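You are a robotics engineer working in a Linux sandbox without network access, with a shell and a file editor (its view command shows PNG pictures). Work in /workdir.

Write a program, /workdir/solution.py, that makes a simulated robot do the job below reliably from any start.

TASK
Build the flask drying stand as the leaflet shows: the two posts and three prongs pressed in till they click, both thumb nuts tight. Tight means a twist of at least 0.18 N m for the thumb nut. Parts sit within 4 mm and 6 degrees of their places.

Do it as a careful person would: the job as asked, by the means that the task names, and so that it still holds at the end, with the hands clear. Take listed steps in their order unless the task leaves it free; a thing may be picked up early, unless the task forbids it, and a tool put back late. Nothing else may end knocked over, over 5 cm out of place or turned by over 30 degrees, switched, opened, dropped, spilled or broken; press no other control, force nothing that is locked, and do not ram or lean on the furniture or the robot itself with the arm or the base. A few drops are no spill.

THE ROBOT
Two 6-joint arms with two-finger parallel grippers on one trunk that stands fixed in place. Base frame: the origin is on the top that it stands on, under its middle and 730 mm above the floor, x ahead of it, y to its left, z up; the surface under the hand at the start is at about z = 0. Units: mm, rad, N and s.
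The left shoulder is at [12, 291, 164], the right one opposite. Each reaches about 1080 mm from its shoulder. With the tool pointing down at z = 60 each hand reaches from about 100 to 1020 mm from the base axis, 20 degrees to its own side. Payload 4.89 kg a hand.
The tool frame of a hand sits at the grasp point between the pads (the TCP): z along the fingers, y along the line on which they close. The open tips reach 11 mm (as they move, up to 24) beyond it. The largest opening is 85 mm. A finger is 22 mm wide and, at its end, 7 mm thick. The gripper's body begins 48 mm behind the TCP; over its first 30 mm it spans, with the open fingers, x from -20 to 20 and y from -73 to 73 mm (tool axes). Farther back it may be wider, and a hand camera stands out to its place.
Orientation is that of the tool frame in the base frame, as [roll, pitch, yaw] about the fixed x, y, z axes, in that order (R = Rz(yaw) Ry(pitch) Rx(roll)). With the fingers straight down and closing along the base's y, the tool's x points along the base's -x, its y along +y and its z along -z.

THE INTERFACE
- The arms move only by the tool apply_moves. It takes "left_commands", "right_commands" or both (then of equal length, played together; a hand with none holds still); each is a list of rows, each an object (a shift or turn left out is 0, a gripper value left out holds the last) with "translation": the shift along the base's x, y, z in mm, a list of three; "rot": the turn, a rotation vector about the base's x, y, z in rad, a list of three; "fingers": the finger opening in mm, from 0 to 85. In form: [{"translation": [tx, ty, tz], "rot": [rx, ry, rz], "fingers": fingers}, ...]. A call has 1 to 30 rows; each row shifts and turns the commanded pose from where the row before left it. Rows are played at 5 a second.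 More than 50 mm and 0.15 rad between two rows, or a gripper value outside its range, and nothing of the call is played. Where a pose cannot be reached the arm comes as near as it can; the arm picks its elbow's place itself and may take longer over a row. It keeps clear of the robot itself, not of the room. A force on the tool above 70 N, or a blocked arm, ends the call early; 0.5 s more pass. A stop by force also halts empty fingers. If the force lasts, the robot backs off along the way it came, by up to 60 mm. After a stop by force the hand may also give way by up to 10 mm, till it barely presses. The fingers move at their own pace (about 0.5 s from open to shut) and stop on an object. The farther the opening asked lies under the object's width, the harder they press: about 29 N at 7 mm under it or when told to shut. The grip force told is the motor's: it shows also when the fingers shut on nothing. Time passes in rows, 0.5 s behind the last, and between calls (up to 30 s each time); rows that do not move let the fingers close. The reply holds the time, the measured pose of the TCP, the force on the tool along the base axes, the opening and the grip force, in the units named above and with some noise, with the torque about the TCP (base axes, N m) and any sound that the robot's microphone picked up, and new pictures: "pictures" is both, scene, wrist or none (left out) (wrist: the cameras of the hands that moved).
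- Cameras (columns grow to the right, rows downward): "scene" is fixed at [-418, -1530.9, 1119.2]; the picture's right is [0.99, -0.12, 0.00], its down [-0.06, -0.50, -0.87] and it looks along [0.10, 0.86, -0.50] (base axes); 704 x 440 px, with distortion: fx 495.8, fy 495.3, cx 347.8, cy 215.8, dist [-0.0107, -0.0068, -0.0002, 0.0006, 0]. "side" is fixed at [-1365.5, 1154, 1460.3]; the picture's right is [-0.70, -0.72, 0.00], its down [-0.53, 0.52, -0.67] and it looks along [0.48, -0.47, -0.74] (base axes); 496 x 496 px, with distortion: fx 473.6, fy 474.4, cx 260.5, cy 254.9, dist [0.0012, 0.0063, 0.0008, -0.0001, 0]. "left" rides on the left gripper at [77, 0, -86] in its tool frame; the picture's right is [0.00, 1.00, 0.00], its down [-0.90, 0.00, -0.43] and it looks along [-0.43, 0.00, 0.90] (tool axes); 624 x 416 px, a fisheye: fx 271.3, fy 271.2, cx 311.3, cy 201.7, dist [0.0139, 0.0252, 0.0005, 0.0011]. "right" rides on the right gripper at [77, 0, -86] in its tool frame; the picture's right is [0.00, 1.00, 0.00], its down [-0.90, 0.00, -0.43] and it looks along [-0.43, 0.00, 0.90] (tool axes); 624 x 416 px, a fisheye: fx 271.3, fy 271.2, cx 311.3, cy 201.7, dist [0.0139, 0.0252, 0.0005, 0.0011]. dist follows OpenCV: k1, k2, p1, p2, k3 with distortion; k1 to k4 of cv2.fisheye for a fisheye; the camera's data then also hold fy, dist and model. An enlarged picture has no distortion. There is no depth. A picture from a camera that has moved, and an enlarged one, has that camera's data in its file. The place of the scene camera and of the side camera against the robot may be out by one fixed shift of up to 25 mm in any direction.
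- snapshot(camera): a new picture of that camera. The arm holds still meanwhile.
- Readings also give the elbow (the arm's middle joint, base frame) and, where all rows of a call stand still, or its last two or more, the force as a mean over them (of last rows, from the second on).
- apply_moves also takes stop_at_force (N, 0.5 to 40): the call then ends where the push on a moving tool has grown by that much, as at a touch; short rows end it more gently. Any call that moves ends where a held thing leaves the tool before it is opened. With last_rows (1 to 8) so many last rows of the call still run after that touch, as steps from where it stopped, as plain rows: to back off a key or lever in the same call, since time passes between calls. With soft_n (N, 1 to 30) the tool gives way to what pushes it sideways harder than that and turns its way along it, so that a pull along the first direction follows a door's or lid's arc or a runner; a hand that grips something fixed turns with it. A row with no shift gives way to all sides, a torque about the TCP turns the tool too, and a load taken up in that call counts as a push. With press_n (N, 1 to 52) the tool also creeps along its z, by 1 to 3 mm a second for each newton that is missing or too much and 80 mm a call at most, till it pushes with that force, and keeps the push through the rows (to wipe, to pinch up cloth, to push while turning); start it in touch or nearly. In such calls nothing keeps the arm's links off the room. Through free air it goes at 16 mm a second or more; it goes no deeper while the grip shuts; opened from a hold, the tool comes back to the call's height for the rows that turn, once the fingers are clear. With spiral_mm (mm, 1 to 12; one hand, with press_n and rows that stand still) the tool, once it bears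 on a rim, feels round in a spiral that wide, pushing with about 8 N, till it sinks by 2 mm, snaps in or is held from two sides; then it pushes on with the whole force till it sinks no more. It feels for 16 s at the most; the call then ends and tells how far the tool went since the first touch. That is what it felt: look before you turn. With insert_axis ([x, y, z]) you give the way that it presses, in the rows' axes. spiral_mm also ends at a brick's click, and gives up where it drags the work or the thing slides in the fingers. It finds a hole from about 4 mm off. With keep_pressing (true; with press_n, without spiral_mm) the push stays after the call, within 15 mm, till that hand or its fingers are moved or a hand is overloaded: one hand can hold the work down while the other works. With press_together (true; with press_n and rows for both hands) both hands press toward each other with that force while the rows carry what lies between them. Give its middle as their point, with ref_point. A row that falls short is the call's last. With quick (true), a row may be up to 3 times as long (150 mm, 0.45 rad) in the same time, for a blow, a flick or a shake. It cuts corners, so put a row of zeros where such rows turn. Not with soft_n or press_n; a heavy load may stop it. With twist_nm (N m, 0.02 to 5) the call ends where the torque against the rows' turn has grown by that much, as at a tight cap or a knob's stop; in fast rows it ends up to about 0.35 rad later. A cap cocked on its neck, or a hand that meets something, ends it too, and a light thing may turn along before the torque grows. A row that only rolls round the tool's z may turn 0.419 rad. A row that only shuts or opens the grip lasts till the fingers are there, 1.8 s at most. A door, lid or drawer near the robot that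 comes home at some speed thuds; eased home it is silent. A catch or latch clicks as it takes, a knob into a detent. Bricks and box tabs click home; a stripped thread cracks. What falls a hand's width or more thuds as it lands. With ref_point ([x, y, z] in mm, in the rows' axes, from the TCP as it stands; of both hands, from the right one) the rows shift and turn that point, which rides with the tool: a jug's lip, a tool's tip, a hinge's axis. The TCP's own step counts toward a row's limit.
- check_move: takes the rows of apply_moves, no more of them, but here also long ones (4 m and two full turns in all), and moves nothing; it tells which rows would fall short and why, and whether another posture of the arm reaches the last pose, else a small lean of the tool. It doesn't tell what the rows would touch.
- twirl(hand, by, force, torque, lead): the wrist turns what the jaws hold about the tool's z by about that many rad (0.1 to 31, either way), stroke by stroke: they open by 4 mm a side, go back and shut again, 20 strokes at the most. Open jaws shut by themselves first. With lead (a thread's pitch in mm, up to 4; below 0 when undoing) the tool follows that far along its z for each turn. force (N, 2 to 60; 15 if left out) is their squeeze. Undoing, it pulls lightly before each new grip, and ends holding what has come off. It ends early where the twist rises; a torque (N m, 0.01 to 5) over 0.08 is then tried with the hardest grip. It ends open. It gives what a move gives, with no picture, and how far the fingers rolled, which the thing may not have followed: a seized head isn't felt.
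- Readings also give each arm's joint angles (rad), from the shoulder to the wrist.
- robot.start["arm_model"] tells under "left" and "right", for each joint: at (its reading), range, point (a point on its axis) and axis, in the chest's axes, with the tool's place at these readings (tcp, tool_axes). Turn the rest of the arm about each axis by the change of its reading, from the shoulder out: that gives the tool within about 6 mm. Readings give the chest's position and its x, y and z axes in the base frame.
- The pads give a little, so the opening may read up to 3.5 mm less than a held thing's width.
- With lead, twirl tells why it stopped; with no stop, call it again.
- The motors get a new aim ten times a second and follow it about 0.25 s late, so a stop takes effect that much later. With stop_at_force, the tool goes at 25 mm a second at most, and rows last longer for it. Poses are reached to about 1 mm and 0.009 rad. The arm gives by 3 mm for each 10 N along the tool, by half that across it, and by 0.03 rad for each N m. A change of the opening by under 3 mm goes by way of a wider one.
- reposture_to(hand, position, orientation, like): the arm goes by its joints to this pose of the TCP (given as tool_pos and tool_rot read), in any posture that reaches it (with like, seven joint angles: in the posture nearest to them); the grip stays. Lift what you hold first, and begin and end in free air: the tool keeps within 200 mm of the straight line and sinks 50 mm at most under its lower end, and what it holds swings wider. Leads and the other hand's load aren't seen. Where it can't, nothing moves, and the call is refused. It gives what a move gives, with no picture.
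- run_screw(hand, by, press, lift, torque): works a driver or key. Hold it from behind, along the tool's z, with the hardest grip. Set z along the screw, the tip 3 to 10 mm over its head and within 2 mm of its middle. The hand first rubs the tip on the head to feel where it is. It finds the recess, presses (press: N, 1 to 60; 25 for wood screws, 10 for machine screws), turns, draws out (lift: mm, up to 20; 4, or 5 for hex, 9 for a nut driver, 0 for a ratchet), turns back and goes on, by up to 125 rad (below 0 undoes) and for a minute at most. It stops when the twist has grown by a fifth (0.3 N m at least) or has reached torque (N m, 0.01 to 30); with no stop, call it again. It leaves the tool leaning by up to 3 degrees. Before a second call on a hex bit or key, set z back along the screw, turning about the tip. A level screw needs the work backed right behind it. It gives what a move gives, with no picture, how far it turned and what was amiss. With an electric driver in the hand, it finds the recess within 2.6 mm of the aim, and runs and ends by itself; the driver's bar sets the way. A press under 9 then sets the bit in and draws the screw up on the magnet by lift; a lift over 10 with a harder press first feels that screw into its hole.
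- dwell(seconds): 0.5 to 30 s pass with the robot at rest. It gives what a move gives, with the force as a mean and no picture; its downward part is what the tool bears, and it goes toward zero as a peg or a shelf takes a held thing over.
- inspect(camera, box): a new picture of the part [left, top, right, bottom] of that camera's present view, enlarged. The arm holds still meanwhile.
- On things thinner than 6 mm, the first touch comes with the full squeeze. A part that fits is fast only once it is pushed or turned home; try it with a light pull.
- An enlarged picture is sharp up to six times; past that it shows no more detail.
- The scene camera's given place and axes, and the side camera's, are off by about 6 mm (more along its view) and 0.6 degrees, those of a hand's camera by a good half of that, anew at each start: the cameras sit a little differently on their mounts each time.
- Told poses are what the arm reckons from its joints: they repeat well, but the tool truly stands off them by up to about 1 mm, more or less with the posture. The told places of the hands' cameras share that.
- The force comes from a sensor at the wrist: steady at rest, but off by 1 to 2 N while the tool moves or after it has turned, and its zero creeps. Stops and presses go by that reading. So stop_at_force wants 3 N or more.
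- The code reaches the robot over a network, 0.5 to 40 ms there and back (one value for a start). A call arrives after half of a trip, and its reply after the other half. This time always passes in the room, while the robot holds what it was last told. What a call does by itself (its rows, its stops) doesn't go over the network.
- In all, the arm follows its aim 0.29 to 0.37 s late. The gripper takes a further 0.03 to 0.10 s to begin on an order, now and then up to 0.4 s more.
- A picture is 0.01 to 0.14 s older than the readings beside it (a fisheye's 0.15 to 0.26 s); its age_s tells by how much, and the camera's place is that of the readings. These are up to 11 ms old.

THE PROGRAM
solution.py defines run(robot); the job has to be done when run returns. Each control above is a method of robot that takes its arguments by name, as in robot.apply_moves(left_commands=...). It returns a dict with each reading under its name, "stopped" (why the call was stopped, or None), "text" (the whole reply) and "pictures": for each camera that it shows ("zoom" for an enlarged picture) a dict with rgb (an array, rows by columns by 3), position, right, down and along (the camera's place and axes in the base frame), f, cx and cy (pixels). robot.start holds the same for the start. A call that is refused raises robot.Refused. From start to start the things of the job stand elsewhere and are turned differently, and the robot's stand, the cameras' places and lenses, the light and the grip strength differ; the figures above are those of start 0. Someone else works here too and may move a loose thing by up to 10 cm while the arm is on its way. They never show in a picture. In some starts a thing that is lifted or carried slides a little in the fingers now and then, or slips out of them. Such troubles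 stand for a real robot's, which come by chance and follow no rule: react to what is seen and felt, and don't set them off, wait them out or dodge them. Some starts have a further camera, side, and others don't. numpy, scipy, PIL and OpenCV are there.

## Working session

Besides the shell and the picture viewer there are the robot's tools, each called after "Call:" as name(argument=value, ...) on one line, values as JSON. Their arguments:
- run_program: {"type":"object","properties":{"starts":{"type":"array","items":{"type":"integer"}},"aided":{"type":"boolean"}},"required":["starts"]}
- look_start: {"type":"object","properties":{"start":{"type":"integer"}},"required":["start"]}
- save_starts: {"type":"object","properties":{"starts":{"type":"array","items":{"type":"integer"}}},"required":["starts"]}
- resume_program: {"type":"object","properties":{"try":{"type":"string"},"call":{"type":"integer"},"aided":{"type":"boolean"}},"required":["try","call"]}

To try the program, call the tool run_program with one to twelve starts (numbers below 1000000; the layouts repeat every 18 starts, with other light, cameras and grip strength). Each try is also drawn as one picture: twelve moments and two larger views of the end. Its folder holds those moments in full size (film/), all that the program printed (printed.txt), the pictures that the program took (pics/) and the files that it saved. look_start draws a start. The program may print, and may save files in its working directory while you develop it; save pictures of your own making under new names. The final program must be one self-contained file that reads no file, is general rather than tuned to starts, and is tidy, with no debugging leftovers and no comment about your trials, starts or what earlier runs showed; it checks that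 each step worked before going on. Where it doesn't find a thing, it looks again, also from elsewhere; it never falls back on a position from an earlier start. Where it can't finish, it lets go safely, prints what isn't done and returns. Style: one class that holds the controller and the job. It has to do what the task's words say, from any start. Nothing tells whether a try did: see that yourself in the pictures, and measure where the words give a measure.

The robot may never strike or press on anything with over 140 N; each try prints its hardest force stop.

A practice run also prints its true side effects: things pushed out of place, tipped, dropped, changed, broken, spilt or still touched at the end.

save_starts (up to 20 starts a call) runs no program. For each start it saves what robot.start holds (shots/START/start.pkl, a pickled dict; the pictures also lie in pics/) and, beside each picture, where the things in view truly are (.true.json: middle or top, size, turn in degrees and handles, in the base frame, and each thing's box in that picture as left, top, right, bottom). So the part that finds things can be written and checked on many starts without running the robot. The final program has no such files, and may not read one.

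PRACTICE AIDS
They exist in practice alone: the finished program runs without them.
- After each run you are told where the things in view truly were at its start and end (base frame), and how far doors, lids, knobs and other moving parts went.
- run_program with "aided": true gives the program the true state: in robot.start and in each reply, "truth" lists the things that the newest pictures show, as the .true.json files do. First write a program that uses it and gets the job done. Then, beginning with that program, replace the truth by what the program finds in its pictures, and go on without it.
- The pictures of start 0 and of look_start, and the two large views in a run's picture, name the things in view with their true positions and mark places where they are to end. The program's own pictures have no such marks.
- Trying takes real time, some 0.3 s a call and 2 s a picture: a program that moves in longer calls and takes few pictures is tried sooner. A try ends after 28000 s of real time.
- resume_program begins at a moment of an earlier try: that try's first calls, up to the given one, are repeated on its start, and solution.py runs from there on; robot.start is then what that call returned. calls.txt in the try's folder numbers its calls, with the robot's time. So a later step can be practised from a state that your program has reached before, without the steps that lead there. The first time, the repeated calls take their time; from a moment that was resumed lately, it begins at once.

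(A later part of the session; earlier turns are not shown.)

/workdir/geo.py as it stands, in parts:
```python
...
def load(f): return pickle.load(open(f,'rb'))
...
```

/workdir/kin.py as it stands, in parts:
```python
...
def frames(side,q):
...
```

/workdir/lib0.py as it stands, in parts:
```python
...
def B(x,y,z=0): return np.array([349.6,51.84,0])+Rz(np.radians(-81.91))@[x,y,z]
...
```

```bash
cd /workdir; ls; cat kin.py; cat lib0.py; cat geo.py; cat truth.py
```

```text
g1.py
g2.py
g3.py
geo.py
kin.py
lib0.py
mont.py
pics
runs
shots
solution.py
start0
truth.py
v
import numpy as np
from scipy.spatial.transform import Rotation as Rot
UP=np.array([0,0,1.])
def frames(side,q):
    q1,q2,q4,q5,q6,q7=q
    u=np.array([np.cos(q1),np.sin(q1),0]); h=np.array([-u[1],u[0],0]); b=np.array([60,-420,164.])
    e=b+425*(u*np.sin(q2)+UP*np.cos(q2)); w1=e+392*(u*np.sin(q2+q4)+UP*np.cos(q2+q4))
    ph=q2+q4-q5; a=-(u*np.cos(ph)-UP*np.sin(ph)); w2=w1+134*h; w=w2-100*a
    z=np.sin(q6)*np.cross(a,h)+np.cos(q6)*h; x=np.cos(q7)*a+np.sin(q7)*np.cross(z,a)
    M=np.array([1,side,1.]); m=lambda v:v*M
    T=np.eye(4); T[:3,0]=m(x); T[:3,2]=m(z); T[:3,1]=np.cross(m(z),m(x)); T[:3,3]=m(w+242*z)
    return T,dict(b=m(b),e=m(e),w1=m(w1),w2=m(w2),w=m(w),h=m(h),a=m(a))
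def ik(side,T):
    M=np.array([1,side,1.]); z=T[:3,2]*M; x=T[:3,0]*M; w=T[:3,3]*M-242*z-[60,-420,164]
    r=np.hypot(w[0],w[1])
    if r<140: return None
    q1=np.arctan2(w[1],w[0])-np.arcsin(134/r); u=np.array([np.cos(q1),np.sin(q1),0]); h=np.array([-u[1],u[0],0])
    a=np.cross(h,z); a/=np.linalg.norm(a); w2=w+100*a; U,Z=w2@u,w2[2]
    c=(U*U+Z*Z-425**2-392**2)/(2*425*392)
    if abs(c)>1: return None
    q4=np.arccos(c); q2=np.arctan2(U,Z)-np.arctan2(392*np.sin(q4),425+392*c)
    return np.array([q1,q2,q4,q2+q4-np.arctan2(a[2],-a@u),np.arccos(z@h),np.arctan2(x@np.cross(z,a),x@a)])
import numpy as np, cv2, pickle
from scipy.spatial.transform import Rotation as Rot
def Rz(a): return Rot.from_rotvec([0,0,a]).as_matrix()
def Ry(a): return Rot.from_rotvec([0,a,0]).as_matrix()
def Rx(a): return Rot.from_rotvec([a,0,0]).as_matrix()
DOWN=np.diag([-1.,1,-1])
class X:
    def __init__(s,robot):
        s.r=robot; s.last=robot.start; s.n=0
    def pose(s,h):
        return np.array(s.last[h+'_tool_pos']), Rot.from_euler('xyz',s.last[h+'_tool_rot']).as_matrix()
    def call(s,name,**k):
        r=getattr(s.r,name)(**k)
        if 'left_tool_pos' in r: s.last=r
        return r
    def go(s,h,p,R=None,f=None,step=45,rstep=0.14,hold=0,**k):
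        p0,R0=s.pose(h)
        if R is None: R=R0
        d=np.array(p,float)-p0; rv=Rot.from_matrix(R@R0.T).as_rotvec()
        n=max(1,int(np.ceil(max(np.linalg.norm(d)/step,np.linalg.norm(rv)/rstep))))
        rows=[dict(translation=(d/n).tolist(),rot=(rv/n).tolist()) for _ in range(n)]+[dict(translation=[0,0,0]) for _ in range(hold)]
        if f is not None:
            for r in rows: r['fingers']=f
        for i in range(0,len(rows),30):
            r=s.call('apply_moves',**{h+'_commands':rows[i:i+30]},**k)
            if r['stopped']: print('STOP',r['stopped']); break
        return r
    def save(s,name,pic):
        cv2.imwrite(name+'.png',pic['rgb'][:,:,::-1]); pickle.dump(pic,open(name+'.pkl','wb'))
    def snap(s,h,name):
        r=s.call('snapshot',camera=h); s.save(name,r['pictures'][h]); return r
    def zoom(s,h,box,name):
        r=s.call('inspect',camera=h,box=box); s.save(name,r['pictures']['zoom']); return r
def project(pic,P):
    P=np.atleast_2d(P)
    c=(P-pic['position'])@np.array([pic['right'],pic['down'],pic['along']]).T
    if pic.get('model')=='fisheye':
        r=np.hypot(c[:,0],c[:,1])+1e-9; th=np.arctan2(r,c[:,2]); k=pic['dist']
        s=th*(1+k[0]*th**2+k[1]*th**4+k[2]*th**6+k[3]*th**8)/r
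    else: s=1/c[:,2]
    return np.c_[pic['cx']+pic['f']*c[:,0]*s, pic['cy']+pic.get('fy',pic['f'])*c[:,1]*s]
def campic(x,h):
    p,R=x.pose(h); d=dict(f=271.3,fy=271.2,cx=311.3,cy=201.7,dist=[0.0139,0.0252,0.0005,0.0011],model='fisheye')
    a=np.radians(25.5)
    d['position']=p+R@[77,0,-86]; d['right']=R[:,1]; d['down']=R@[-np.cos(a),0,-np.sin(a)]; d['along']=R@[-np.sin(a),0,np.cos(a)]
    return d
def zoomat(x,h,P,rad,name):
    c=campic(x,h); u=project(c,np.array(P,float))[0]; r=max(rad/np.linalg.norm(c['position']-P)*c['f'],30)
    box=[int(max(0,u[0]-r)),int(max(0,u[1]-r)),int(min(624,u[0]+r)),int(min(416,u[1]+r))]
    q=x.call('inspect',camera=h,box=box); pic=q['pictures']['zoom']; pic['tool']=x.pose(h); pic['hand']=h; pic['joints']=x.last[h+'_joint angles']; pic['gap']=x.last[h+'_finger_gap']
    x.save(name,pic); print(name,box,q['text'][:20],pic['f'],pic['rgb'].shape)
def lookfrom(x,h,P,dist,yaw,elev,**k):
    """camera at dist from P, line of sight elev off vertical, P a little above the picture centre"""
    R=Rz(yaw)@Ry(-(elev-np.radians(18)))@DOWN
    d=Rz(yaw)@np.array([np.sin(elev),0,-np.cos(elev)])
    cam=np.array(P)-d*dist
    return x.go(h,cam-R@[77,0,-86],R,hold=2,**k)
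def brief(r,h,tag=''):
    extra=[l for l in r['text'].split('\n') if not l.startswith(('left_','right_','chest','t:')) and 'joints allow' not in l]
    print(f"{tag:10s} t={r['t']} p={r[h+'_tool_pos']} F={r[h+'_ft_force']} T={r[h+'_wrist_torque']} gap={r[h+'_finger_gap']} g={r[h+'_finger_force']} stop={r['stopped']}",extra)
def exact(x,h,p,R,n=3,verbose=False):
    for i in range(n):
        r=x.go(h,p,R,hold=1); q,Q=x.pose(h)
        e=q-p; a=Rot.from_matrix(Q@R.T).as_rotvec()
        if verbose: print('   err',e.round(2),(a*1000).round(1))
        if abs(e).max()<0.25 and abs(a).max()<0.002: break
    return r
def reach(w): return 11+np.sqrt(57.1**2-(w/2-4.9)**2)-43
def T(yaw): return Rz(np.radians(yaw))@DOWN
def fingers(x,h,f): return x.call('apply_moves',**{h+'_commands':[dict(fingers=f),dict(fingers=f)]})
def up(x,h,z):
    p,R=x.pose(h); return x.go(h,[p[0],p[1],z],R)
def press(x,h,n,rows=5,**k): return x.call('apply_moves',**{h+'_commands':[dict(translation=[0,0,0])]*rows},press_n=n,**k)
def touch(x,h,d,f=5,step=2):
    n=int(np.ceil(d/step)); return x.call('apply_moves',**{h+'_commands':[dict(translation=[0,0,-d/n])]*n},stop_at_force=f)
def B(x,y,z=0): return np.array([349.6,51.84,0])+Rz(np.radians(-81.91))@[x,y,z]
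def H(x,z=0): return np.array([400.4,-283.7,0])+Rz(np.radians(-76.8))@[x,0,z]
import numpy as np, cv2, pickle, sys
from scipy.optimize import least_squares
from scipy.ndimage import map_coordinates
from lib0 import *
def load(f): return pickle.load(open(f,'rb'))
def circle(x,y,r,z,n=48):
    a=np.arange(n)*2*np.pi/n; return np.c_[x+r*np.cos(a),y+r*np.sin(a),np.full(n,z)]
def rsq(x,y,a,b,r,z):
    o=[]
    for k,(sx,sy) in enumerate([(1,1),(-1,1),(-1,-1),(1,-1)]):
        t=k*np.pi/2+np.linspace(0,np.pi/2,6); o.append(np.c_[x+sx*(a-r)+r*np.cos(t),y+sy*(b-r)+r*np.sin(t),np.full(6,z)])
    return np.vstack(o)
def cam(pic,cal):
    p,R=pic['tool']; C=np.array([pic['right'],pic['down'],pic['along']]).T
    W=R@Rot.from_rotvec(cal[3:]/1000).as_matrix()@R.T
    return pic['position']+R@cal[:3], W@C
def proj(pic,cal,P):
    p,C=cam(pic,cal); c=(P-p)@C
    return np.c_[pic['cx']+pic['f']*c[:,0]/c[:,2],pic['cy']+pic['f']*c[:,1]/c[:,2]]
def measure(pic,img,uv,pol,search,step=5):
    h=cv2.convexHull(uv.astype(np.float32),returnPoints=False)[:,0]
    a,b=h,np.roll(h,-1); L=np.linalg.norm(uv[b]-uv[a],axis=1); cum=np.r_[0,np.cumsum(L)]
    s=np.arange(0.5,cum[-1],max(step,cum[-1]/150)); i=np.searchsorted(cum,s)-1; t=(s-cum[i])/L[i]
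    a,b=a[i],b[i]; q=uv[a]*(1-t[:,None])+uv[b]*t[:,None]; d=(uv[b]-uv[a])/L[i][:,None]
    n=np.c_[d[:,1],-d[:,0]]; n*=np.sign(((q-uv.mean(0))*n).sum(1))[:,None]
    o=np.arange(-search-1,search+1.01,0.5)
    pts=q[:,None]+n[:,None]*o[None,:,None]
    pr=sum(map_coordinates(img,[(pts+w*d[:,None])[...,1],(pts+w*d[:,None])[...,0]],order=1,cval=np.nan) for w in(-1.5,0,1.5))/3
    g=(pr[:,2:]-pr[:,:-2]); g=g*pol if pol else abs(g); ok=np.isfinite(g).all(1); g=np.nan_to_num(g)
    k=np.clip(g.argmax(1),2,g.shape[1]-3); r=np.arange(len(k))
    w=np.stack([np.maximum(g[r,k+j]-0.4*g[r,k],0) for j in range(-2,3)],1)+1e-9
    e=o[1:-1][k]+0.5*(w*np.arange(-2,3)).sum(1)/w.sum(1)
    ok&=g[r,k]>0.35*np.percentile(g[r,k],80)
    return a[ok],b[ok],t[ok],n[ok],(q+n*e[:,None])[ok]
def fit(pics,model,x0,chan,prior={},searches=(14,10,6,3,2,2),out=None,show=True,cal0=np.zeros(6),calsig=(3,6)):
    names=list(x0); x=np.r_[[x0[n] for n in names],cal0].astype(float); xs=x.copy()
    imgs=[[cv2.GaussianBlur(c(p['rgb'].astype(np.float32)),(0,0),0.8) for c in chan] for p in pics]
    for S in searches:
        F=model(dict(zip(names,x))); M=[]
        for j,p in enumerate(pics):
            for k,(V,pol,ch) in enumerate(F):
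                uv=proj(p,x[-6:],V)
                if (uv.max(0)<0).any() or (uv.min(0)>624).any(): continue
                m=measure(p,imgs[j][ch],uv,pol,S*max(1,p['f']/700))
                if len(m[0]): M.append((j,k,m))
        def res(x,split=False):
            d=dict(zip(names,x)); F=model(d); R=[]
            for j,k,(a,b,t,n,e) in M:
                V=F[k][0]; P=V[a]*(1-t[:,None])+V[b]*t[:,None]
                R.append((((proj(pics[j],x[-6:],P)-e)*n).sum(1))*500/max(500,pics[j]['f']))
            if split: return R
            return np.concatenate(R+[(x[-6:-3]-cal0[:3])/calsig[0],(x[-3:]-cal0[3:])/calsig[1],(x[:-6]-xs[:-6])*0.01])
        r=least_squares(res,x,loss='cauchy',f_scale=max(0.4,S/5),max_nfev=15); x=r.x
    R=res(x,True)
    print({n:round(float(v),2) for n,v in zip(names,x)}); print('cal',x[-6:].round(2))
    print('med resid',[round(float(np.median(abs(np.concatenate([r for r,m in zip(R,M) if m[0]==j]+[[0]])))),2) for j in range(len(pics))])
    if out:
        F=model(dict(zip(names,x))); ims=[]
        for j,p in enumerate(pics):
            im=p['rgb'][:,:,::-1].copy()
            for V,_,_ in F:
                uv=proj(p,x[-6:],V); cv2.polylines(im,[(cv2.convexHull(uv.astype(np.float32))*16).astype(np.int32)],True,(255,0,255),1,cv2.LINE_AA,4)
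            cv2.imwrite(f'v/{out}{j}.png',im)
    return dict(zip(names,x)),x[-6:]
def place(V,x,y,yaw): return V@Rz(np.radians(yaw)).T+[x,y,0]
gray=lambda a:a.mean(2)
blue=lambda a:a[...,2]
import json,glob,pickle,sys
def things(s):
    out=[]
    for f in sorted(glob.glob(f'shots/{s}/pics/*.true.json')):
        for t in json.load(open(f))['things']:
            if not any(t['name']==o['name'] and t['centre']==o['centre'] for o in out): out.append(t)
    return sorted(out,key=lambda t:t['name'])
if __name__=='__main__':
  for s in sys.argv[1:]:
    d=pickle.load(open(f'shots/{s}/start.pkl','rb'))
    print('==',s,d['left_tool_pos'],d['right_tool_pos'],d['chest position'],list(d['pictures']), d['pictures']['scene']['position'])
    for t in things(s): print('  ',t['name'],t['centre'],t['size'],t['yaw'], {k:v for k,v in t.items() if k not in('name','centre','size','yaw','box','foot_top_z','tilt')} or '')
```

```bash
cd /workdir; cat solution.py | tail -60; ls runs; ls shots/0 shots/0/pics; python3 truth.py 0
```

```text
        if verbose: print('   err',e.round(2),(a*1000).round(1))
        if abs(e).max()<0.25 and abs(a).max()<0.002: break
    return r
def reach(w): return 11+np.sqrt(57.1**2-(w/2-4.9)**2)-43
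def T(yaw): return Rz(np.radians(yaw))@DOWN
def fingers(x,h,f): return x.call('apply_moves',**{h+'_commands':[dict(fingers=f),dict(fingers=f)]})
def up(x,h,z):
    p,R=x.pose(h); return x.go(h,[p[0],p[1],z],R)
def press(x,h,n,rows=5,**k): return x.call('apply_moves',**{h+'_commands':[dict(translation=[0,0,0])]*rows},press_n=n,**k)
def touch(x,h,d,f=5,step=2):
    n=int(np.ceil(d/step)); return x.call('apply_moves',**{h+'_commands':[dict(translation=[0,0,-d/n])]*n},stop_at_force=f)
def B(x,y,z=0): return np.array([349.6,51.84,0])+Rz(np.radians(-81.91))@[x,y,z]
def H(x,z=0): return np.array([400.4,-283.7,0])+Rz(np.radians(-76.8))@[x,0,z]
import numpy as np
from scipy.spatial.transform import Rotation as Rot
UP=np.array([0,0,1.])
def frames(side,q):
    q1,q2,q4,q5,q6,q7=q
    u=np.array([np.cos(q1),np.sin(q1),0]); h=np.array([-u[1],u[0],0]); b=np.array([60,-420,164.])
    e=b+425*(u*np.sin(q2)+UP*np.cos(q2)); w1=e+392*(u*np.sin(q2+q4)+UP*np.cos(q2+q4))
    ph=q2+q4-q5; a=-(u*np.cos(ph)-UP*np.sin(ph)); w2=w1+134*h; w=w2-100*a
    z=np.sin(q6)*np.cross(a,h)+np.cos(q6)*h; x=np.cos(q7)*a+np.sin(q7)*np.cross(z,a)
    M=np.array([1,side,1.]); m=lambda v:v*M
    T=np.eye(4); T[:3,0]=m(x); T[:3,2]=m(z); T[:3,1]=np.cross(m(z),m(x)); T[:3,3]=m(w+242*z)
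    return T,dict(b=m(b),e=m(e),w1=m(w1),w2=m(w2),w=m(w),h=m(h),a=m(a))
def ik(side,T):
    M=np.array([1,side,1.]); z=T[:3,2]*M; x=T[:3,0]*M; w=T[:3,3]*M-242*z-[60,-420,164]
    r=np.hypot(w[0],w[1])
    if r<140: return None
    q1=np.arctan2(w[1],w[0])-np.arcsin(134/r); u=np.array([np.cos(q1),np.sin(q1),0]); h=np.array([-u[1],u[0],0])
    a=np.cross(h,z); a/=np.linalg.norm(a); w2=w+100*a; U,Z=w2@u,w2[2]
    c=(U*U+Z*Z-425**2-392**2)/(2*425*392)
    if abs(c)>1: return None
    q4=np.arccos(c); q2=np.arctan2(U,Z)-np.arctan2(392*np.sin(q4),425+392*c)
    return np.array([q1,q2,q4,q2+q4-np.arctan2(a[2],-a@u),np.arccos(z@h),np.arctan2(x@np.cross(z,a),x@a)])
import re
def run(robot):
    x=X(robot); rng=np.random.default_rng(0); out=[]
    x.go('left',[450,200,350]); x.go('left',[420,620,350],T(30)); x.go('left',[100,850,350],T(80))
    x.go('right',[400,-300,330],hold=2)
    q0=np.delete(x.last['right_joint angles'],2); ql=np.delete(x.last['left_joint angles'],2)
    while len(out)<700:
        k=len(out)%7
        a=rng.uniform(-1.2,2.4)
        if k<4: p=np.array([60,-420,0])+rng.uniform(100,260)*np.array([np.cos(a),np.sin(a),0])+[0,0,rng.choice([25,25,70,130,250])]
        elif k<6: p=np.array([rng.uniform(-80,150),rng.uniform(-250,250),rng.choice([25,25,70,200,350])])
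        else: p=np.array([rng.uniform(0,260),rng.uniform(200,450),rng.choice([25,25,70])])
        R=Rz(rng.uniform(-3.14,3.14))@Ry(rng.choice([0,0,1,1,1])*rng.uniform(-0.8,0.8))@DOWN
        G=np.eye(4); G[:3,:3]=R; G[:3,3]=p; q=ik(1,G)
        if q is None or abs(q[5])>3 or q[2]>2.85: continue
        Hh=G.copy(); Hh[:3,3]-=R[:,2]*(350-p[2])/-R[2,2]; qh=ik(1,Hh)
        if qh is None: continue
        Q=[q0+(qh-q0)*t for t in np.linspace(0,1,11)]
        for t in np.linspace(0,1,21)[1:]:
            A=G.copy(); A[:3,3]=Hh[:3,3]*(1-t)+p*t; Q.append(ik(1,A))
        if any(v is None for v in Q): continue
        Ts=[frames(1,v)[0] for v in Q]
        rows=[dict(translation=(b[:3,3]-a[:3,3]).tolist(),rot=Rot.from_matrix(b[:3,:3]@a[:3,:3].T).as_rotvec().tolist()) for a,b in zip(Ts,Ts[1:])]
        out.append((Q,ql,robot.check_move(right_commands=rows)['text']))
    pickle.dump(out,open('checks.pkl','wb'))
002_start0
003_start0
004_start0
005_start0
006_start0
007_start0
008_start0
009_start0
010_start0
011_start0
012_start0
shots/0:
pics
start.pkl

shots/0/pics:
000_left.json
000_left.png
000_left.true.json
000_right.json
000_right.png
000_right.true.json
000_scene.json
000_scene.png
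000_scene.true.json
000_side.json
000_side.png
000_side.true.json
== 0 [553.2, 91.8, 274.1] [549.1, -380.9, 327.1] [0.0, -0.2, 164.0] ['scene', 'right', 'left', 'side'] [ -418.  -1530.9  1119.2]
   brush cup [263.0, -163.0, 35.0] [48.0, 48.0, 70.0] -110.0 
   bud vase [680.0, -430.0, 75.0] [69.0, 69.0, 150.0] -90.0 
   draining grid [181.0, 263.0, 5.0] [182.0, 56.0, 10.0] -87.0 
   drying stand base [350.0, 52.0, 26.0] [260.0, 150.0, 52.0] -82.0 
   drying stand leaflet [625.0, -36.0, 133.0] [420.0, 193.0, 265.0] -90.0 
   flask prong [400.0, -283.0, 70.0] [16.0, 16.0, 128.0] -77.0 
   flask prong [412.0, -332.0, 70.0] [16.0, 16.0, 128.0] -77.0 
   flask prong [423.0, -381.0, 70.0] [16.0, 16.0, 128.0] -77.0 
   peg holder [400.0, -283.0, 9.0] [250.0, 50.0, 18.0] -77.0 
   slotted shelf [514.0, 389.0, 5.0] [236.0, 56.0, 10.0] -123.0 
   square post [378.0, -186.0, 78.0] [14.0, 14.0, 146.0] -77.0 
   square post [389.0, -235.0, 78.0] [14.0, 14.0, 146.0] -77.0 
   thumb nut [289.0, -237.0, 9.0] [28.0, 28.0, 18.0] -122.0 
   thumb nut [561.0, -334.0, 9.0] [28.0, 28.0, 18.0] 146.0 
```

```bash
cd /workdir; python3 - <<'E'
import pickle,re,collections
out=pickle.load(open('runs/012_start0/checks.pkl','rb'))
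c=collections.Counter()
for Q,ql,t in out:
    c[re.sub(r'[\d.]+','N',t)[:260]]+=1
for k,v in c.most_common(25): print(v,k)
print(out[3][2])
E
python3 truth.py 1 2 3 4 5 6 7 8 9 10 11 12 13 14 15 16 17 | grep -v "flask prong\|square post" | sed 's/drying stand //; s/\.0//g'
```

```text
370 every row is in reach
16 right hand would fall short: row N, N, N, N, N, N, N, N, N, N, N, N, N, N, N, N, N, N, N, N, N, N (row N: the arm would meet the other arm; short by N mm and N rad; no clear posture reaches the last pose from here)
12 right hand would fall short: row N, N (row N: the arm would meet the robot's body; short by N mm and N rad; no clear posture reaches the last pose from here; it does with the tool turned by [-N, N, N] rad about the base axes)
12 right hand would fall short: row N, N (row N: the arm would meet the robot's body; short by N mm and N rad; no clear posture reaches the last pose from here; it does with the tool turned by [-N, -N, N] rad about the base axes)
12 right hand would fall short: row N, N, N, N, N, N, N, N, N, N, N, N, N, N, N, N, N, N, N, N, N (row N: the arm would meet the other arm; short by N mm and N rad; another posture of the arm reaches the last pose)
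10 right hand would fall short: row N (row N: the arm would meet the robot's body; short by N mm and N rad; no clear posture reaches the last pose from here; it does with the tool turned by [-N, N, N] rad about the base axes)
9 right hand would fall short: row N (row N: the arm would meet the robot's body; short by N mm and N rad; no clear posture reaches the last pose from here; it does with the tool turned by [-N, -N, N] rad about the base axes)
8 right hand would fall short: row N, N, N, N, N, N, N, N, N, N, N, N, N, N, N, N, N, N, N, N, N (row N: the arm would meet the robot's body; short by N mm and N rad; no clear posture reaches the last pose from here)
8 right hand would fall short: row N, N, N, N, N, N, N, N, N, N, N, N, N, N, N, N, N, N, N, N, N (row N: the arm would meet the robot's body; short by N mm and N rad; another posture of the arm reaches the last pose)
8 right hand would fall short: row N, N, N, N, N, N, N, N, N, N, N, N, N, N, N, N, N, N, N, N, N, N (row N: the arm would meet the other arm; short by N mm and N rad; no clear posture reaches the last pose from here; it does with the tool turned by [N, N, N] rad
8 right hand would fall short: row N, N, N, N, N, N, N, N, N, N, N, N, N, N, N, N, N, N, N, N, N, N, N (row N: the arm would meet the other arm; short by N mm and N rad; no clear posture reaches the last pose from here)
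6 right hand would fall short: row N, N, N, N, N, N, N, N, N, N, N (row N: the arm would meet the robot's body; short by N mm and N rad; no clear posture reaches the last pose from here; it does with the tool turned by [-N, N, N] rad about the base axes)
6 right hand would fall short: row N, N, N, N, N, N, N, N, N, N (row N: the arm would meet the robot's body; short by N mm and N rad; no clear posture reaches the last pose from here; it does with the tool turned by [-N, N, N] rad about the base axes)
6 right hand would fall short: row N, N, N, N, N, N, N, N, N, N, N, N (row N: the arm would meet the robot's body; short by N mm and N rad; no clear posture reaches the last pose from here; it does with the tool turned by [-N, -N, N] rad about the base axes)
6 right hand would fall short: row N, N, N, N, N, N, N (row N: the arm would meet the robot's body; short by N mm and N rad; no clear posture reaches the last pose from here; it does with the tool turned by [-N, -N, N] rad about the base axes)
5 right hand would fall short: row N, N, N, N, N, N, N, N, N, N, N, N, N, N, N, N, N, N, N, N, N (row N: the arm would meet the other arm; short by N mm and N rad; no clear posture reaches the last pose from here; it does with the tool turned by [N, N, N] rad ab
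5 right hand would fall short: row N, N, N (row N: the arm would meet the robot's body; short by N mm and N rad; no clear posture reaches the last pose from here)
5 right hand would fall short: row N, N, N, N, N (row N: the arm would meet the robot's body; short by N mm and N rad; no clear posture reaches the last pose from here; it does with the tool turned by [-N, N, N] rad about the base axes)
4 right hand would fall short: row N (row N: the arm would meet the robot's body; short by N mm and N rad; no clear posture reaches the last pose from here; it does with the tool turned by [N, -N, N] rad about the base axes)
4 right hand would fall short: row N, N, N, N, N, N, N, N, N, N, N (row N: the arm would meet the robot's body; short by N mm and N rad; no clear posture reaches the last pose from here; it does with the tool turned by [N, N, N] rad about the base axes)
4 right hand would fall short: row N, N (row N: the arm would meet the robot's body; short by N mm and N rad; no clear posture reaches the last pose from here; it does with the tool turned by [N, N, N] rad about the base axes)
4 right hand would fall short: row N, N (row N: the arm would meet the robot's body; short by N mm and N rad; no clear posture reaches the last pose from here; it does with the tool turned by [N, -N, N] rad about the base axes)
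4 right hand would fall short: row N (row N: the arm would meet the robot's body; short by N mm and N rad; no clear posture reaches the last pose from here; it does with the tool turned by [N, N, -N] rad about the base axes)
4 right hand would fall short: row N, N, N, N, N, N, N, N, N, N, N, N, N, N, N, N, N, N, N, N, N, N, N (row N: the arm would meet the robot's body; short by N mm and N rad; another posture of the arm reaches the last pose)
4 right hand would fall short: row N, N, N, N, N, N, N, N, N, N, N, N, N, N, N, N, N, N, N, N, N, N (row N: the arm would meet the robot's body; short by N mm and N rad; another posture of the arm reaches the last pose)
every row is in reach
== 1 [546.8, 125.3, 296.8] [667.7, -349.1, 262.7] [0, 0.1, 163.9] ['scene', 'right', 'left', 'side'] [1168.6   56.2 1402.3]
   brush cup [356, -412, 35] [48, 48, 70] 150 
   bud vase [680, -430, 75] [69, 69, 150] -90 
   draining grid [132, 230, 5] [182, 56, 10] -97 
   base [353, 95, 26] [260, 150, 52] -95 
   leaflet [637, -6, 133] [420, 193, 265] -89 
   peg holder [448, -221, 9] [250, 50, 18] -76 
   slotted shelf [419, 437, 5] [236, 56, 10] 49 
   thumb nut [165, -242, 9] [28, 28, 18] 44 
   thumb nut [243, -106, 9] [28, 28, 18] -88 
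== 2 [474.4, -19.1, 264.2] [464.8, -448.2, 268.9] [-0.2, -0, 163.9] ['scene', 'right', 'left', 'side'] [ 355.9  335.6 1434.8]
   brush cup [63, -189, 35] [48, 48, 70] 87 
   bud vase [580, -530, 75] [69, 69, 150] -90 
   draining grid [103, 235, 5] [182, 56, 10] 98 
   base [279, -29, 26] [260, 150, 52] -68 
   leaflet [550, -32, 133] [420, 193, 265] -91 
   peg holder [257, -352, 9] [250, 50, 18] -97 
   slotted shelf [366, 257, 5] [236, 56, 10] -103 
   thumb nut [85, 31, 9] [28, 28, 18] -146 
   thumb nut [410, -270, 9] [28, 28, 18] -18 
== 3 [536.8, 163.3, 291.1] [520.8, -328.9, 346] [-0, -0.3, 163.9] ['scene', 'right', 'left', 'side'] [1403.2 -433.8 1428.8]
   brush cup [435, -50, 35] [48, 48, 70] 14 
   bud vase [680, -430, 75] [69, 69, 150] -90 
   draining grid [254, 349, 5] [182, 56, 10] 14 
   base [169, 81, 26] [260, 150, 52] -96 
   leaflet [644, 79, 133] [420, 193, 265] -91 
   paper napkins [670, 510, 66] [147, 37, 124] -78 
   peg holder [472, -255, 9] [250, 50, 18] -93 
   slotted shelf [352, 119, 5] [236, 56, 10] 68 
   thumb nut [484, 135, 9] [28, 28, 18] -121 
   thumb nut [263, -186, 9] [28, 28, 18] -94 
== 4 [556.7, 67.8, 352.5] [555.6, -370.4, 293.7] [-0.1, 0.1, 164.3] ['scene', 'right', 'left', 'side'] [ 258.6  698.3 1462.1]
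   brush cup [161, -304, 35] [48, 48, 70] -153 
   bud vase [680, -430, 75] [69, 69, 150] -90 
   draining grid [143, 299, 5] [182, 56, 10] 165 
   base [229, 46, 26] [260, 150, 52] 76 
   leaflet [623, 79, 133] [420, 193, 265] -86 
   peg holder [432, -266, 9] [250, 50, 18] -75 
   slotted shelf [446, 429, 5] [236, 56, 10] 30 
   thumb nut [357, -479, 9] [28, 28, 18] 1 
   thumb nut [399, -58, 9] [28, 28, 18] -161 
== 5 [510.3, 235, 311.6] [536.2, -165.3, 280.2] [0.1, 0.1, 164.2] ['scene', 'right', 'left', 'side'] [ -959.5 -1163.8  1493.5]
   brush cup [448, -329, 35] [48, 48, 70] 97 
   bud vase [580, -430, 75] [69, 69, 150] -90 
   draining grid [74, 247, 5] [182, 56, 10] -103 
   base [265, 63, 26] [260, 150, 52] -71 
   leaflet [503, 97, 133] [420, 193, 265] -90 
   napkin holder [570, 510, 47] [150, 55, 93] -78 
   paper napkins [570, 510, 66] [147, 37, 124] -78 
   peg holder [323, -235, 9] [250, 50, 18] -91 
   slotted shelf [334, 449, 5] [236, 56, 10] 143 
   thumb nut [105, 113, 9] [28, 28, 18] -155 
   thumb nut [106, -70, 9] [28, 28, 18] -77 
== 6 [547.3, 123.9, 350] [598.7, -499, 341.7] [0.1, 0, 164] ['scene', 'right', 'left', 'side'] [-84.8  13.8 816.1]
   brush cup [328, -346, 35] [48, 48, 70] 63 
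   bud vase [680, -480, 75] [69, 69, 150] -90 
   draining grid [168, 277, 5] [182, 56, 10] -76 
   base [255, 13, 26] [260, 150, 52] -27 
   leaflet [635, -108, 133] [420, 193, 265] -93 
   slotted shelf [483, 280, 5] [236, 56, 10] 3 
   thumb nut [228, -173, 9] [28, 28, 18] 96 
   thumb nut [151, -166, 9] [28, 28, 18] -33 
== 7 [549.5, 241.8, 346] [538.5, -156.8, 303.1] [-0, 0.1, 164] ['scene', 'right', 'left', 'side'] [-1350.8  1229.4  1485.3]
   brush cup [199, 59, 35] [48, 48, 70] -67 
   bud vase [630, -380, 75] [69, 69, 150] -90 
   draining grid [58, 180, 5] [182, 56, 10] -51 
   base [364, 174, 26] [260, 150, 52] 90 
   leaflet [581, 117, 133] [420, 193, 265] -87 
   paper napkins [620, 560, 66] [147, 37, 124] -78 
   peg holder [290, -100, 9] [250, 50, 18] -84 
   slotted shelf [376, 498, 5] [236, 56, 10] 125 
   thumb nut [222, -337, 9] [28, 28, 18] 52 
   thumb nut [209, -14, 9] [28, 28, 18] -79 
== 8 [542.2, 145.8, 286.6] [564.1, -320.3, 306.5] [0.1, -0.1, 164] ['scene', 'right', 'left', 'side'] [-111.3 1363.2 1066.9]
   brush cup [480, 6, 35] [48, 48, 70] -168 
   bud vase [680, -430, 75] [69, 69, 150] -90 
   draining grid [171, 284, 5] [182, 56, 10] -156 
   base [264, 65, 26] [260, 150, 52] 37 
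   leaflet [644, 69, 133] [420, 193, 265] -94 
   paper napkins [670, 510, 66] [147, 37, 124] -78 
   peg holder [458, -244, 9] [250, 50, 18] -74 
   slotted shelf [453, 346, 5] [236, 56, 10] -72 
   thumb nut [482, 96, 9] [28, 28, 18] -79 
   thumb nut [308, -288, 9] [28, 28, 18] -43 
== 9 [540.8, 150.3, 347] [508.8, -236.1, 281.7] [0.1, -0.1, 164] ['scene', 'right', 'left', 'side'] [1208.2  211.8 1109.8]
   brush cup [143, 36, 35] [48, 48, 70] -159 
   bud vase [630, -380, 75] [69, 69, 150] -90 
   draining grid [284, 428, 5] [182, 56, 10] -119 
   base [336, 147, 26] [260, 150, 52] -112 
   leaflet [591, 159, 133] [420, 193, 265] -90 
   peg holder [342, -191, 9] [250, 50, 18] -71 
   slotted shelf [85, 220, 5] [236, 56, 10] -94 
   thumb nut [121, -224, 9] [28, 28, 18] 55 
   thumb nut [505, -91, 9] [28, 28, 18] 9 
== 10 [554.1, 89.9, 323.2] [589.9, -437.1, 311.6] [0.2, 0.1, 164] ['scene', 'right', 'left', 'side'] [ -787.8 -1139.9  1056.1]
   brush cup [600, -308, 35] [48, 48, 70] 3 
   bud vase [680, -430, 75] [69, 69, 150] -90 
   draining grid [125, 248, 5] [182, 56, 10] -28 
   base [352, 126, 26] [260, 150, 52] -94 
   leaflet [585, 35, 133] [420, 193, 265] -82 
   peg holder [370, -233, 9] [250, 50, 18] -109 
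   slotted shelf [454, 431, 5] [236, 56, 10] -90 
   thumb nut [193, -404, 9] [28, 28, 18] -15 
   thumb nut [180, -288, 9] [28, 28, 18] 138 
== 11 [551.5, -103.8, 250.1] [205.9, -926.6, 289] [-0.1, -0.2, 164.1] ['scene', 'right', 'left', 'side'] [1593.5  334.9 1341.6]
   brush cup [460, -579, 35] [48, 48, 70] -159 
   draining grid [88, 185, 5] [182, 56, 10] 43 
   base [272, -92, 26] [260, 150, 52] 128 
   leaflet [566, -191, 133] [420, 193, 265] -80 
   slotted shelf [368, 228, 5] [236, 56, 10] -153 
   thumb nut [191, -362, 9] [28, 28, 18] -75 
   thumb nut [70, -198, 9] [28, 28, 18] -80 
== 12 [532.3, 177.6, 349.4] [594.4, -290, 345.4] [-0, -0.1, 163.8] ['scene', 'right', 'left', 'side'] [ 364.3 -343.1 1471.6]
   brush cup [-30, -294, 35] [48, 48, 70] -8 
   bud vase [530, -380, 75] [69, 69, 150] -90 
   draining grid [-58, 257, 5] [182, 56, 10] 126 
   base [213, 85, 26] [260, 150, 52] -89 
   leaflet [503, 144, 133] [420, 193, 265] -89 
   slotted shelf [262, 364, 5] [236, 56, 10] -60 
   thumb nut [161, -288, 9] [28, 28, 18] 23 
   thumb nut [93, 85, 9] [28, 28, 18] -168 
== 13 [539.5, 154.2, 264.8] [467.2, -384.8, 325.9] [-0.1, -0.1, 163.8] ['scene', 'right', 'left', 'side'] [ 825.3   12.5 1092.6]
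   brush cup [507, -125, 35] [48, 48, 70] 13 
   bud vase [680, -430, 75] [69, 69, 150] -90 
   draining grid [146, 205, 5] [182, 56, 10] -52 
   base [386, 80, 26] [260, 150, 52] -116 
   leaflet [653, 109, 133] [420, 193, 265] -90 
   paper napkins [670, 510, 66] [147, 37, 124] -78 
   peg holder [413, -240, 9] [250, 50, 18] -92 
   slotted shelf [459, 363, 5] [236, 56, 10] -89 
   thumb nut [323, -372, 9] [28, 28, 18] -14 
   thumb nut [222, -93, 9] [28, 28, 18] -156 
== 14 [559.6, 44.5, 315] [549.9, -349.7, 287.5] [-0.1, -0.1, 163.9] ['scene', 'right', 'left', 'side'] [1426.2  581.4 1506.5]
   brush cup [555, -180, 35] [48, 48, 70] -169 
   bud vase [680, -430, 75] [69, 69, 150] -90 
   draining grid [180, 336, 5] [182, 56, 10] -101 
   base [305, 68, 26] [260, 150, 52] -97 
   leaflet [583, 125, 133] [420, 193, 265] -82 
   peg holder [409, -270, 9] [250, 50, 18] -95 
   slotted shelf [408, 386, 5] [236, 56, 10] -90 
   thumb nut [222, -285, 9] [28, 28, 18] -43 
   thumb nut [297, -237, 9] [28, 28, 18] 178 
== 15 [528.6, 189.5, 307.4] [519.8, -211.8, 349.2] [0, 0.1, 163.9] ['scene', 'right', 'left', 'side'] [-550.8 1691.6 1358. ]
   brush cup [464, 149, 35] [48, 48, 70] -55 
   bud vase [680, -330, 75] [69, 69, 150] -90 
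   draining grid [205, 520, 5] [182, 56, 10] -159 
   base [251, 156, 26] [260, 150, 52] 127 
   leaflet [635, 165, 133] [420, 193, 265] -89 
   peg holder [445, -176, 9] [250, 50, 18] -90 
   slotted shelf [380, 499, 5] [236, 56, 10] 93 
   thumb nut [212, -201, 9] [28, 28, 18] -39 
   thumb nut [348, -220, 9] [28, 28, 18] 100 
== 16 [558.6, 54.2, 328.3] [501.7, -460.8, 246.5] [0, -0.2, 164] ['scene', 'right', 'left', 'side'] [-1784.4 -1355.7  1347.5]
   brush cup [133, -149, 35] [48, 48, 70] 8 
   bud vase [680, -530, 75] [69, 69, 150] -90 
   draining grid [205, 238, 5] [182, 56, 10] 144 
   base [283, 16, 26] [260, 150, 52] 18 
   leaflet [611, -93, 133] [420, 193, 265] -93 
   peg holder [425, -358, 9] [250, 50, 18] -84 
   slotted shelf [478, 291, 5] [236, 56, 10] -115 
   thumb nut [433, -126, 9] [28, 28, 18] 180 
   thumb nut [230, -162, 9] [28, 28, 18] -5 
== 17 [528.2, 188.8, 351.9] [491.5, -270.4, 296.5] [-0, -0, 163.9] ['scene', 'right', 'left', 'side'] [ 451.9  572.8 1463.2]
   brush cup [304, -294, 35] [48, 48, 70] -73 
   bud vase [680, -430, 75] [69, 69, 150] -90 
   draining grid [269, 381, 5] [182, 56, 10] 33 
   base [306, 105, 26] [260, 150, 52] 144 
   leaflet [634, 8, 133] [420, 193, 265] -89 
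   peg holder [452, -225, 9] [250, 50, 18] -98 
   slotted shelf [530, 322, 5] [236, 56, 10] 15 
   thumb nut [310, -83, 9] [28, 28, 18] -94 
   thumb nut [281, -197, 9] [28, 28, 18] 9 
```

View /workdir/start0/pics/000_side.png

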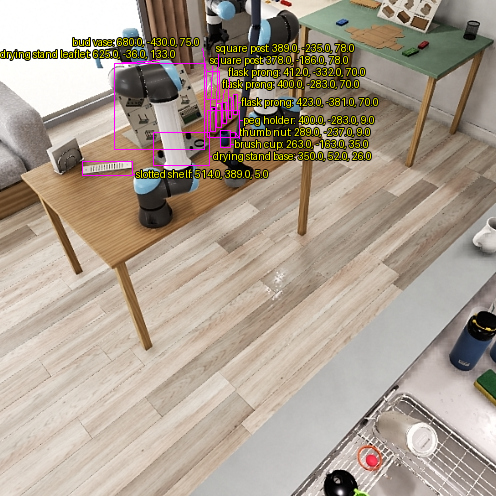

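```bash
cd /workdir; cat > c1.py <<'E'
import pickle,re,collections,numpy as np
from kin import *
out=pickle.load(open('runs/012_start0/checks.pkl','rb'))
def seg(a,b,n=9): return a+(b-a)*np.linspace(0,1,n)[:,None]
def parts(side,q):
    T,f=frames(side,q); b,e,w1,w2,w,h,a=[f[k] for k in('b','e','w1','w2','w','h','a')]; R=T[:3,:3]; p=T[:3,3]
    L=lambda *v:p+R@np.array(v,float)
    return dict(ped=seg(b*[1,1,0],b+[0,0,30]),sh=seg(b,b+170*h),up=seg(b+138*h,e+138*h,25),el=seg(e+170*h,e-20*h),fore=seg(e+7*h,w1+7*h,25),w1=seg(w1-20*h,w2),w2=seg(w2+30*a,w),w3=seg(L(0,0,-270),L(0,0,-105)),body=seg(L(0,-50,-70),L(0,50,-70)),fing=seg(L(0,-50,0),L(0,50,0)),cam=L(85,0,-103)[None],blk=L(-46,0,-105)[None])
mast=seg(np.array([-30,0,0.]),np.array([-30,0,1000.]),100)
def D(A,B): return np.sqrt(((A[:,None]-B[None])**2).sum(2).min())
own=[(a,b) for a in('ped','sh','up','fore') for b in('w1','w2','w3','body','fing','cam','blk') if not(a=='fore' and b in('w1','w2'))]+[('ped','fore'),('sh','fore')]
mv=('up','el','fore','w1','w2','w3','body','fing','cam','blk')
PL=parts(-1,out[0][1]); print(out[0][1])
def feats(q):
    P=parts(1,q); d={}
    for a,b in own: d['own',a,b]=D(P[a],P[b])
    for a in mv:
        d['mast',a]=D(P[a],mast)
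        for b in('ped','sh','up'): d['oth',b,a]=D(P[a],PL[b])
    return d
ok=[];bad=[]
for Q,ql,t in out:
    m=re.search(r'\(row (\d+): ([^;]*);',t)
    n=int(m.group(1)) if m else 31
    for q in Q[max(1,n-6):n]: ok.append(feats(q))
    if m: bad.append((m.group(2),feats(Q[n]),n,Q[n]))
pickle.dump((ok,bad),open('feat.pkl','wb'))
print(collections.Counter(b[0] for b in bad))
lo={k:np.percentile([o[k] for o in ok],0.0) for k in ok[0]}
cnt=collections.Counter(); un=0
for why,f,n,q in bad:
    ks=[k for k in f if f[k]<lo[k]+3]
    for k in ks: cnt[k,why[-12:]]+=1
    if not ks: un+=1
print('unexplained',un,len(bad))
for k in lo:
    if lo[k]<190: print(k,round(lo[k]),[(w,c) for (kk,w),c in cnt.items() if kk==k])
E
python3 c1.py
```

```text
[-1.792 -0.194  1.738  1.548  1.573 -0.398]
Counter({"the arm would meet the robot's body": 256, 'the arm would meet the other arm': 74})
unexplained 113 330
('own', 'ped', 'w1') 127 [("robot's body", 45)]
('own', 'ped', 'w2') 172 [("robot's body", 51)]
('own', 'ped', 'w3') 170 [("robot's body", 2)]
('own', 'ped', 'body') 123 [("robot's body", 3)]
('own', 'ped', 'fing') 85 [("robot's body", 3)]
('own', 'ped', 'cam') 110 [("robot's body", 3)]
('own', 'ped', 'blk') 133 [("robot's body", 1)]
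('own', 'sh', 'w1') 151 [("robot's body", 53)]
('own', 'sh', 'w2') 128 [("robot's body", 32)]
('own', 'sh', 'w3') 140 [("robot's body", 5)]
('own', 'sh', 'body') 109 [("robot's body", 10)]
('own', 'sh', 'fing') 83 [("robot's body", 25)]
('own', 'sh', 'cam') 96 [("robot's body", 14)]
('own', 'sh', 'blk') 104 [("robot's body", 4)]
('own', 'up', 'w1') 139 [("robot's body", 53)]
('own', 'up', 'w2') 111 [("robot's body", 47)]
('own', 'up', 'w3') 144 [("robot's body", 7)]
('own', 'up', 'body') 110 [("robot's body", 3)]
('own', 'up', 'fing') 84 [("robot's body", 19)]
('own', 'up', 'cam') 100 [("robot's body", 14)]
('own', 'up', 'blk') 111 [("robot's body", 5)]
('own', 'fore', 'w3') 136 [("robot's body", 1)]
('own', 'fore', 'body') 136 [("robot's body", 1), ('he other arm', 1)]
('own', 'fore', 'cam') 82 []
('own', 'fore', 'blk') 114 [("robot's body", 1)]
('own', 'ped', 'fore') 127 [("robot's body", 46)]
('own', 'sh', 'fore') 151 [("robot's body", 53)]
('mast', 'up') 21 [("robot's body", 1)]
('mast', 'el') 17 [("robot's body", 1)]
('mast', 'fore') 16 []
('mast', 'w1') 6 [("robot's body", 3)]
('mast', 'w2') 3 [("robot's body", 1)]
('oth', 'up', 'w2') 126 [('he other arm', 41)]
('mast', 'w3') 5 [("robot's body", 3)]
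('oth', 'ped', 'w3') 133 [('he other arm', 1)]
('oth', 'sh', 'w3') 140 [('he other arm', 2)]
('oth', 'up', 'w3') 123 [('he other arm', 41)]
('mast', 'body') 14 [("robot's body", 13)]
('oth', 'ped', 'body') 111 [('he other arm', 2)]
('oth', 'sh', 'body') 111 [('he other arm', 1)]
('oth', 'up', 'body') 102 [('he other arm', 28)]
('mast', 'fing') 20 [("robot's body", 14)]
('oth', 'ped', 'fing') 87 [('he other arm', 2)]
('oth', 'sh', 'fing') 88 [('he other arm', 1)]
('oth', 'up', 'fing') 84 [('he other arm', 11)]
('mast', 'cam') 18 [("robot's body", 3)]
('oth', 'ped', 'cam') 99 [('he other arm', 2)]
('oth', 'sh', 'cam') 98 [('he other arm', 2)]
('oth', 'up', 'cam') 83 [('he other arm', 7)]
('mast', 'blk') 7 []
('oth', 'ped', 'blk') 99 [('he other arm', 1)]
('oth', 'sh', 'blk') 96 [('he other arm', 1)]
('oth', 'up', 'blk') 96 [('he other arm', 15)]
```

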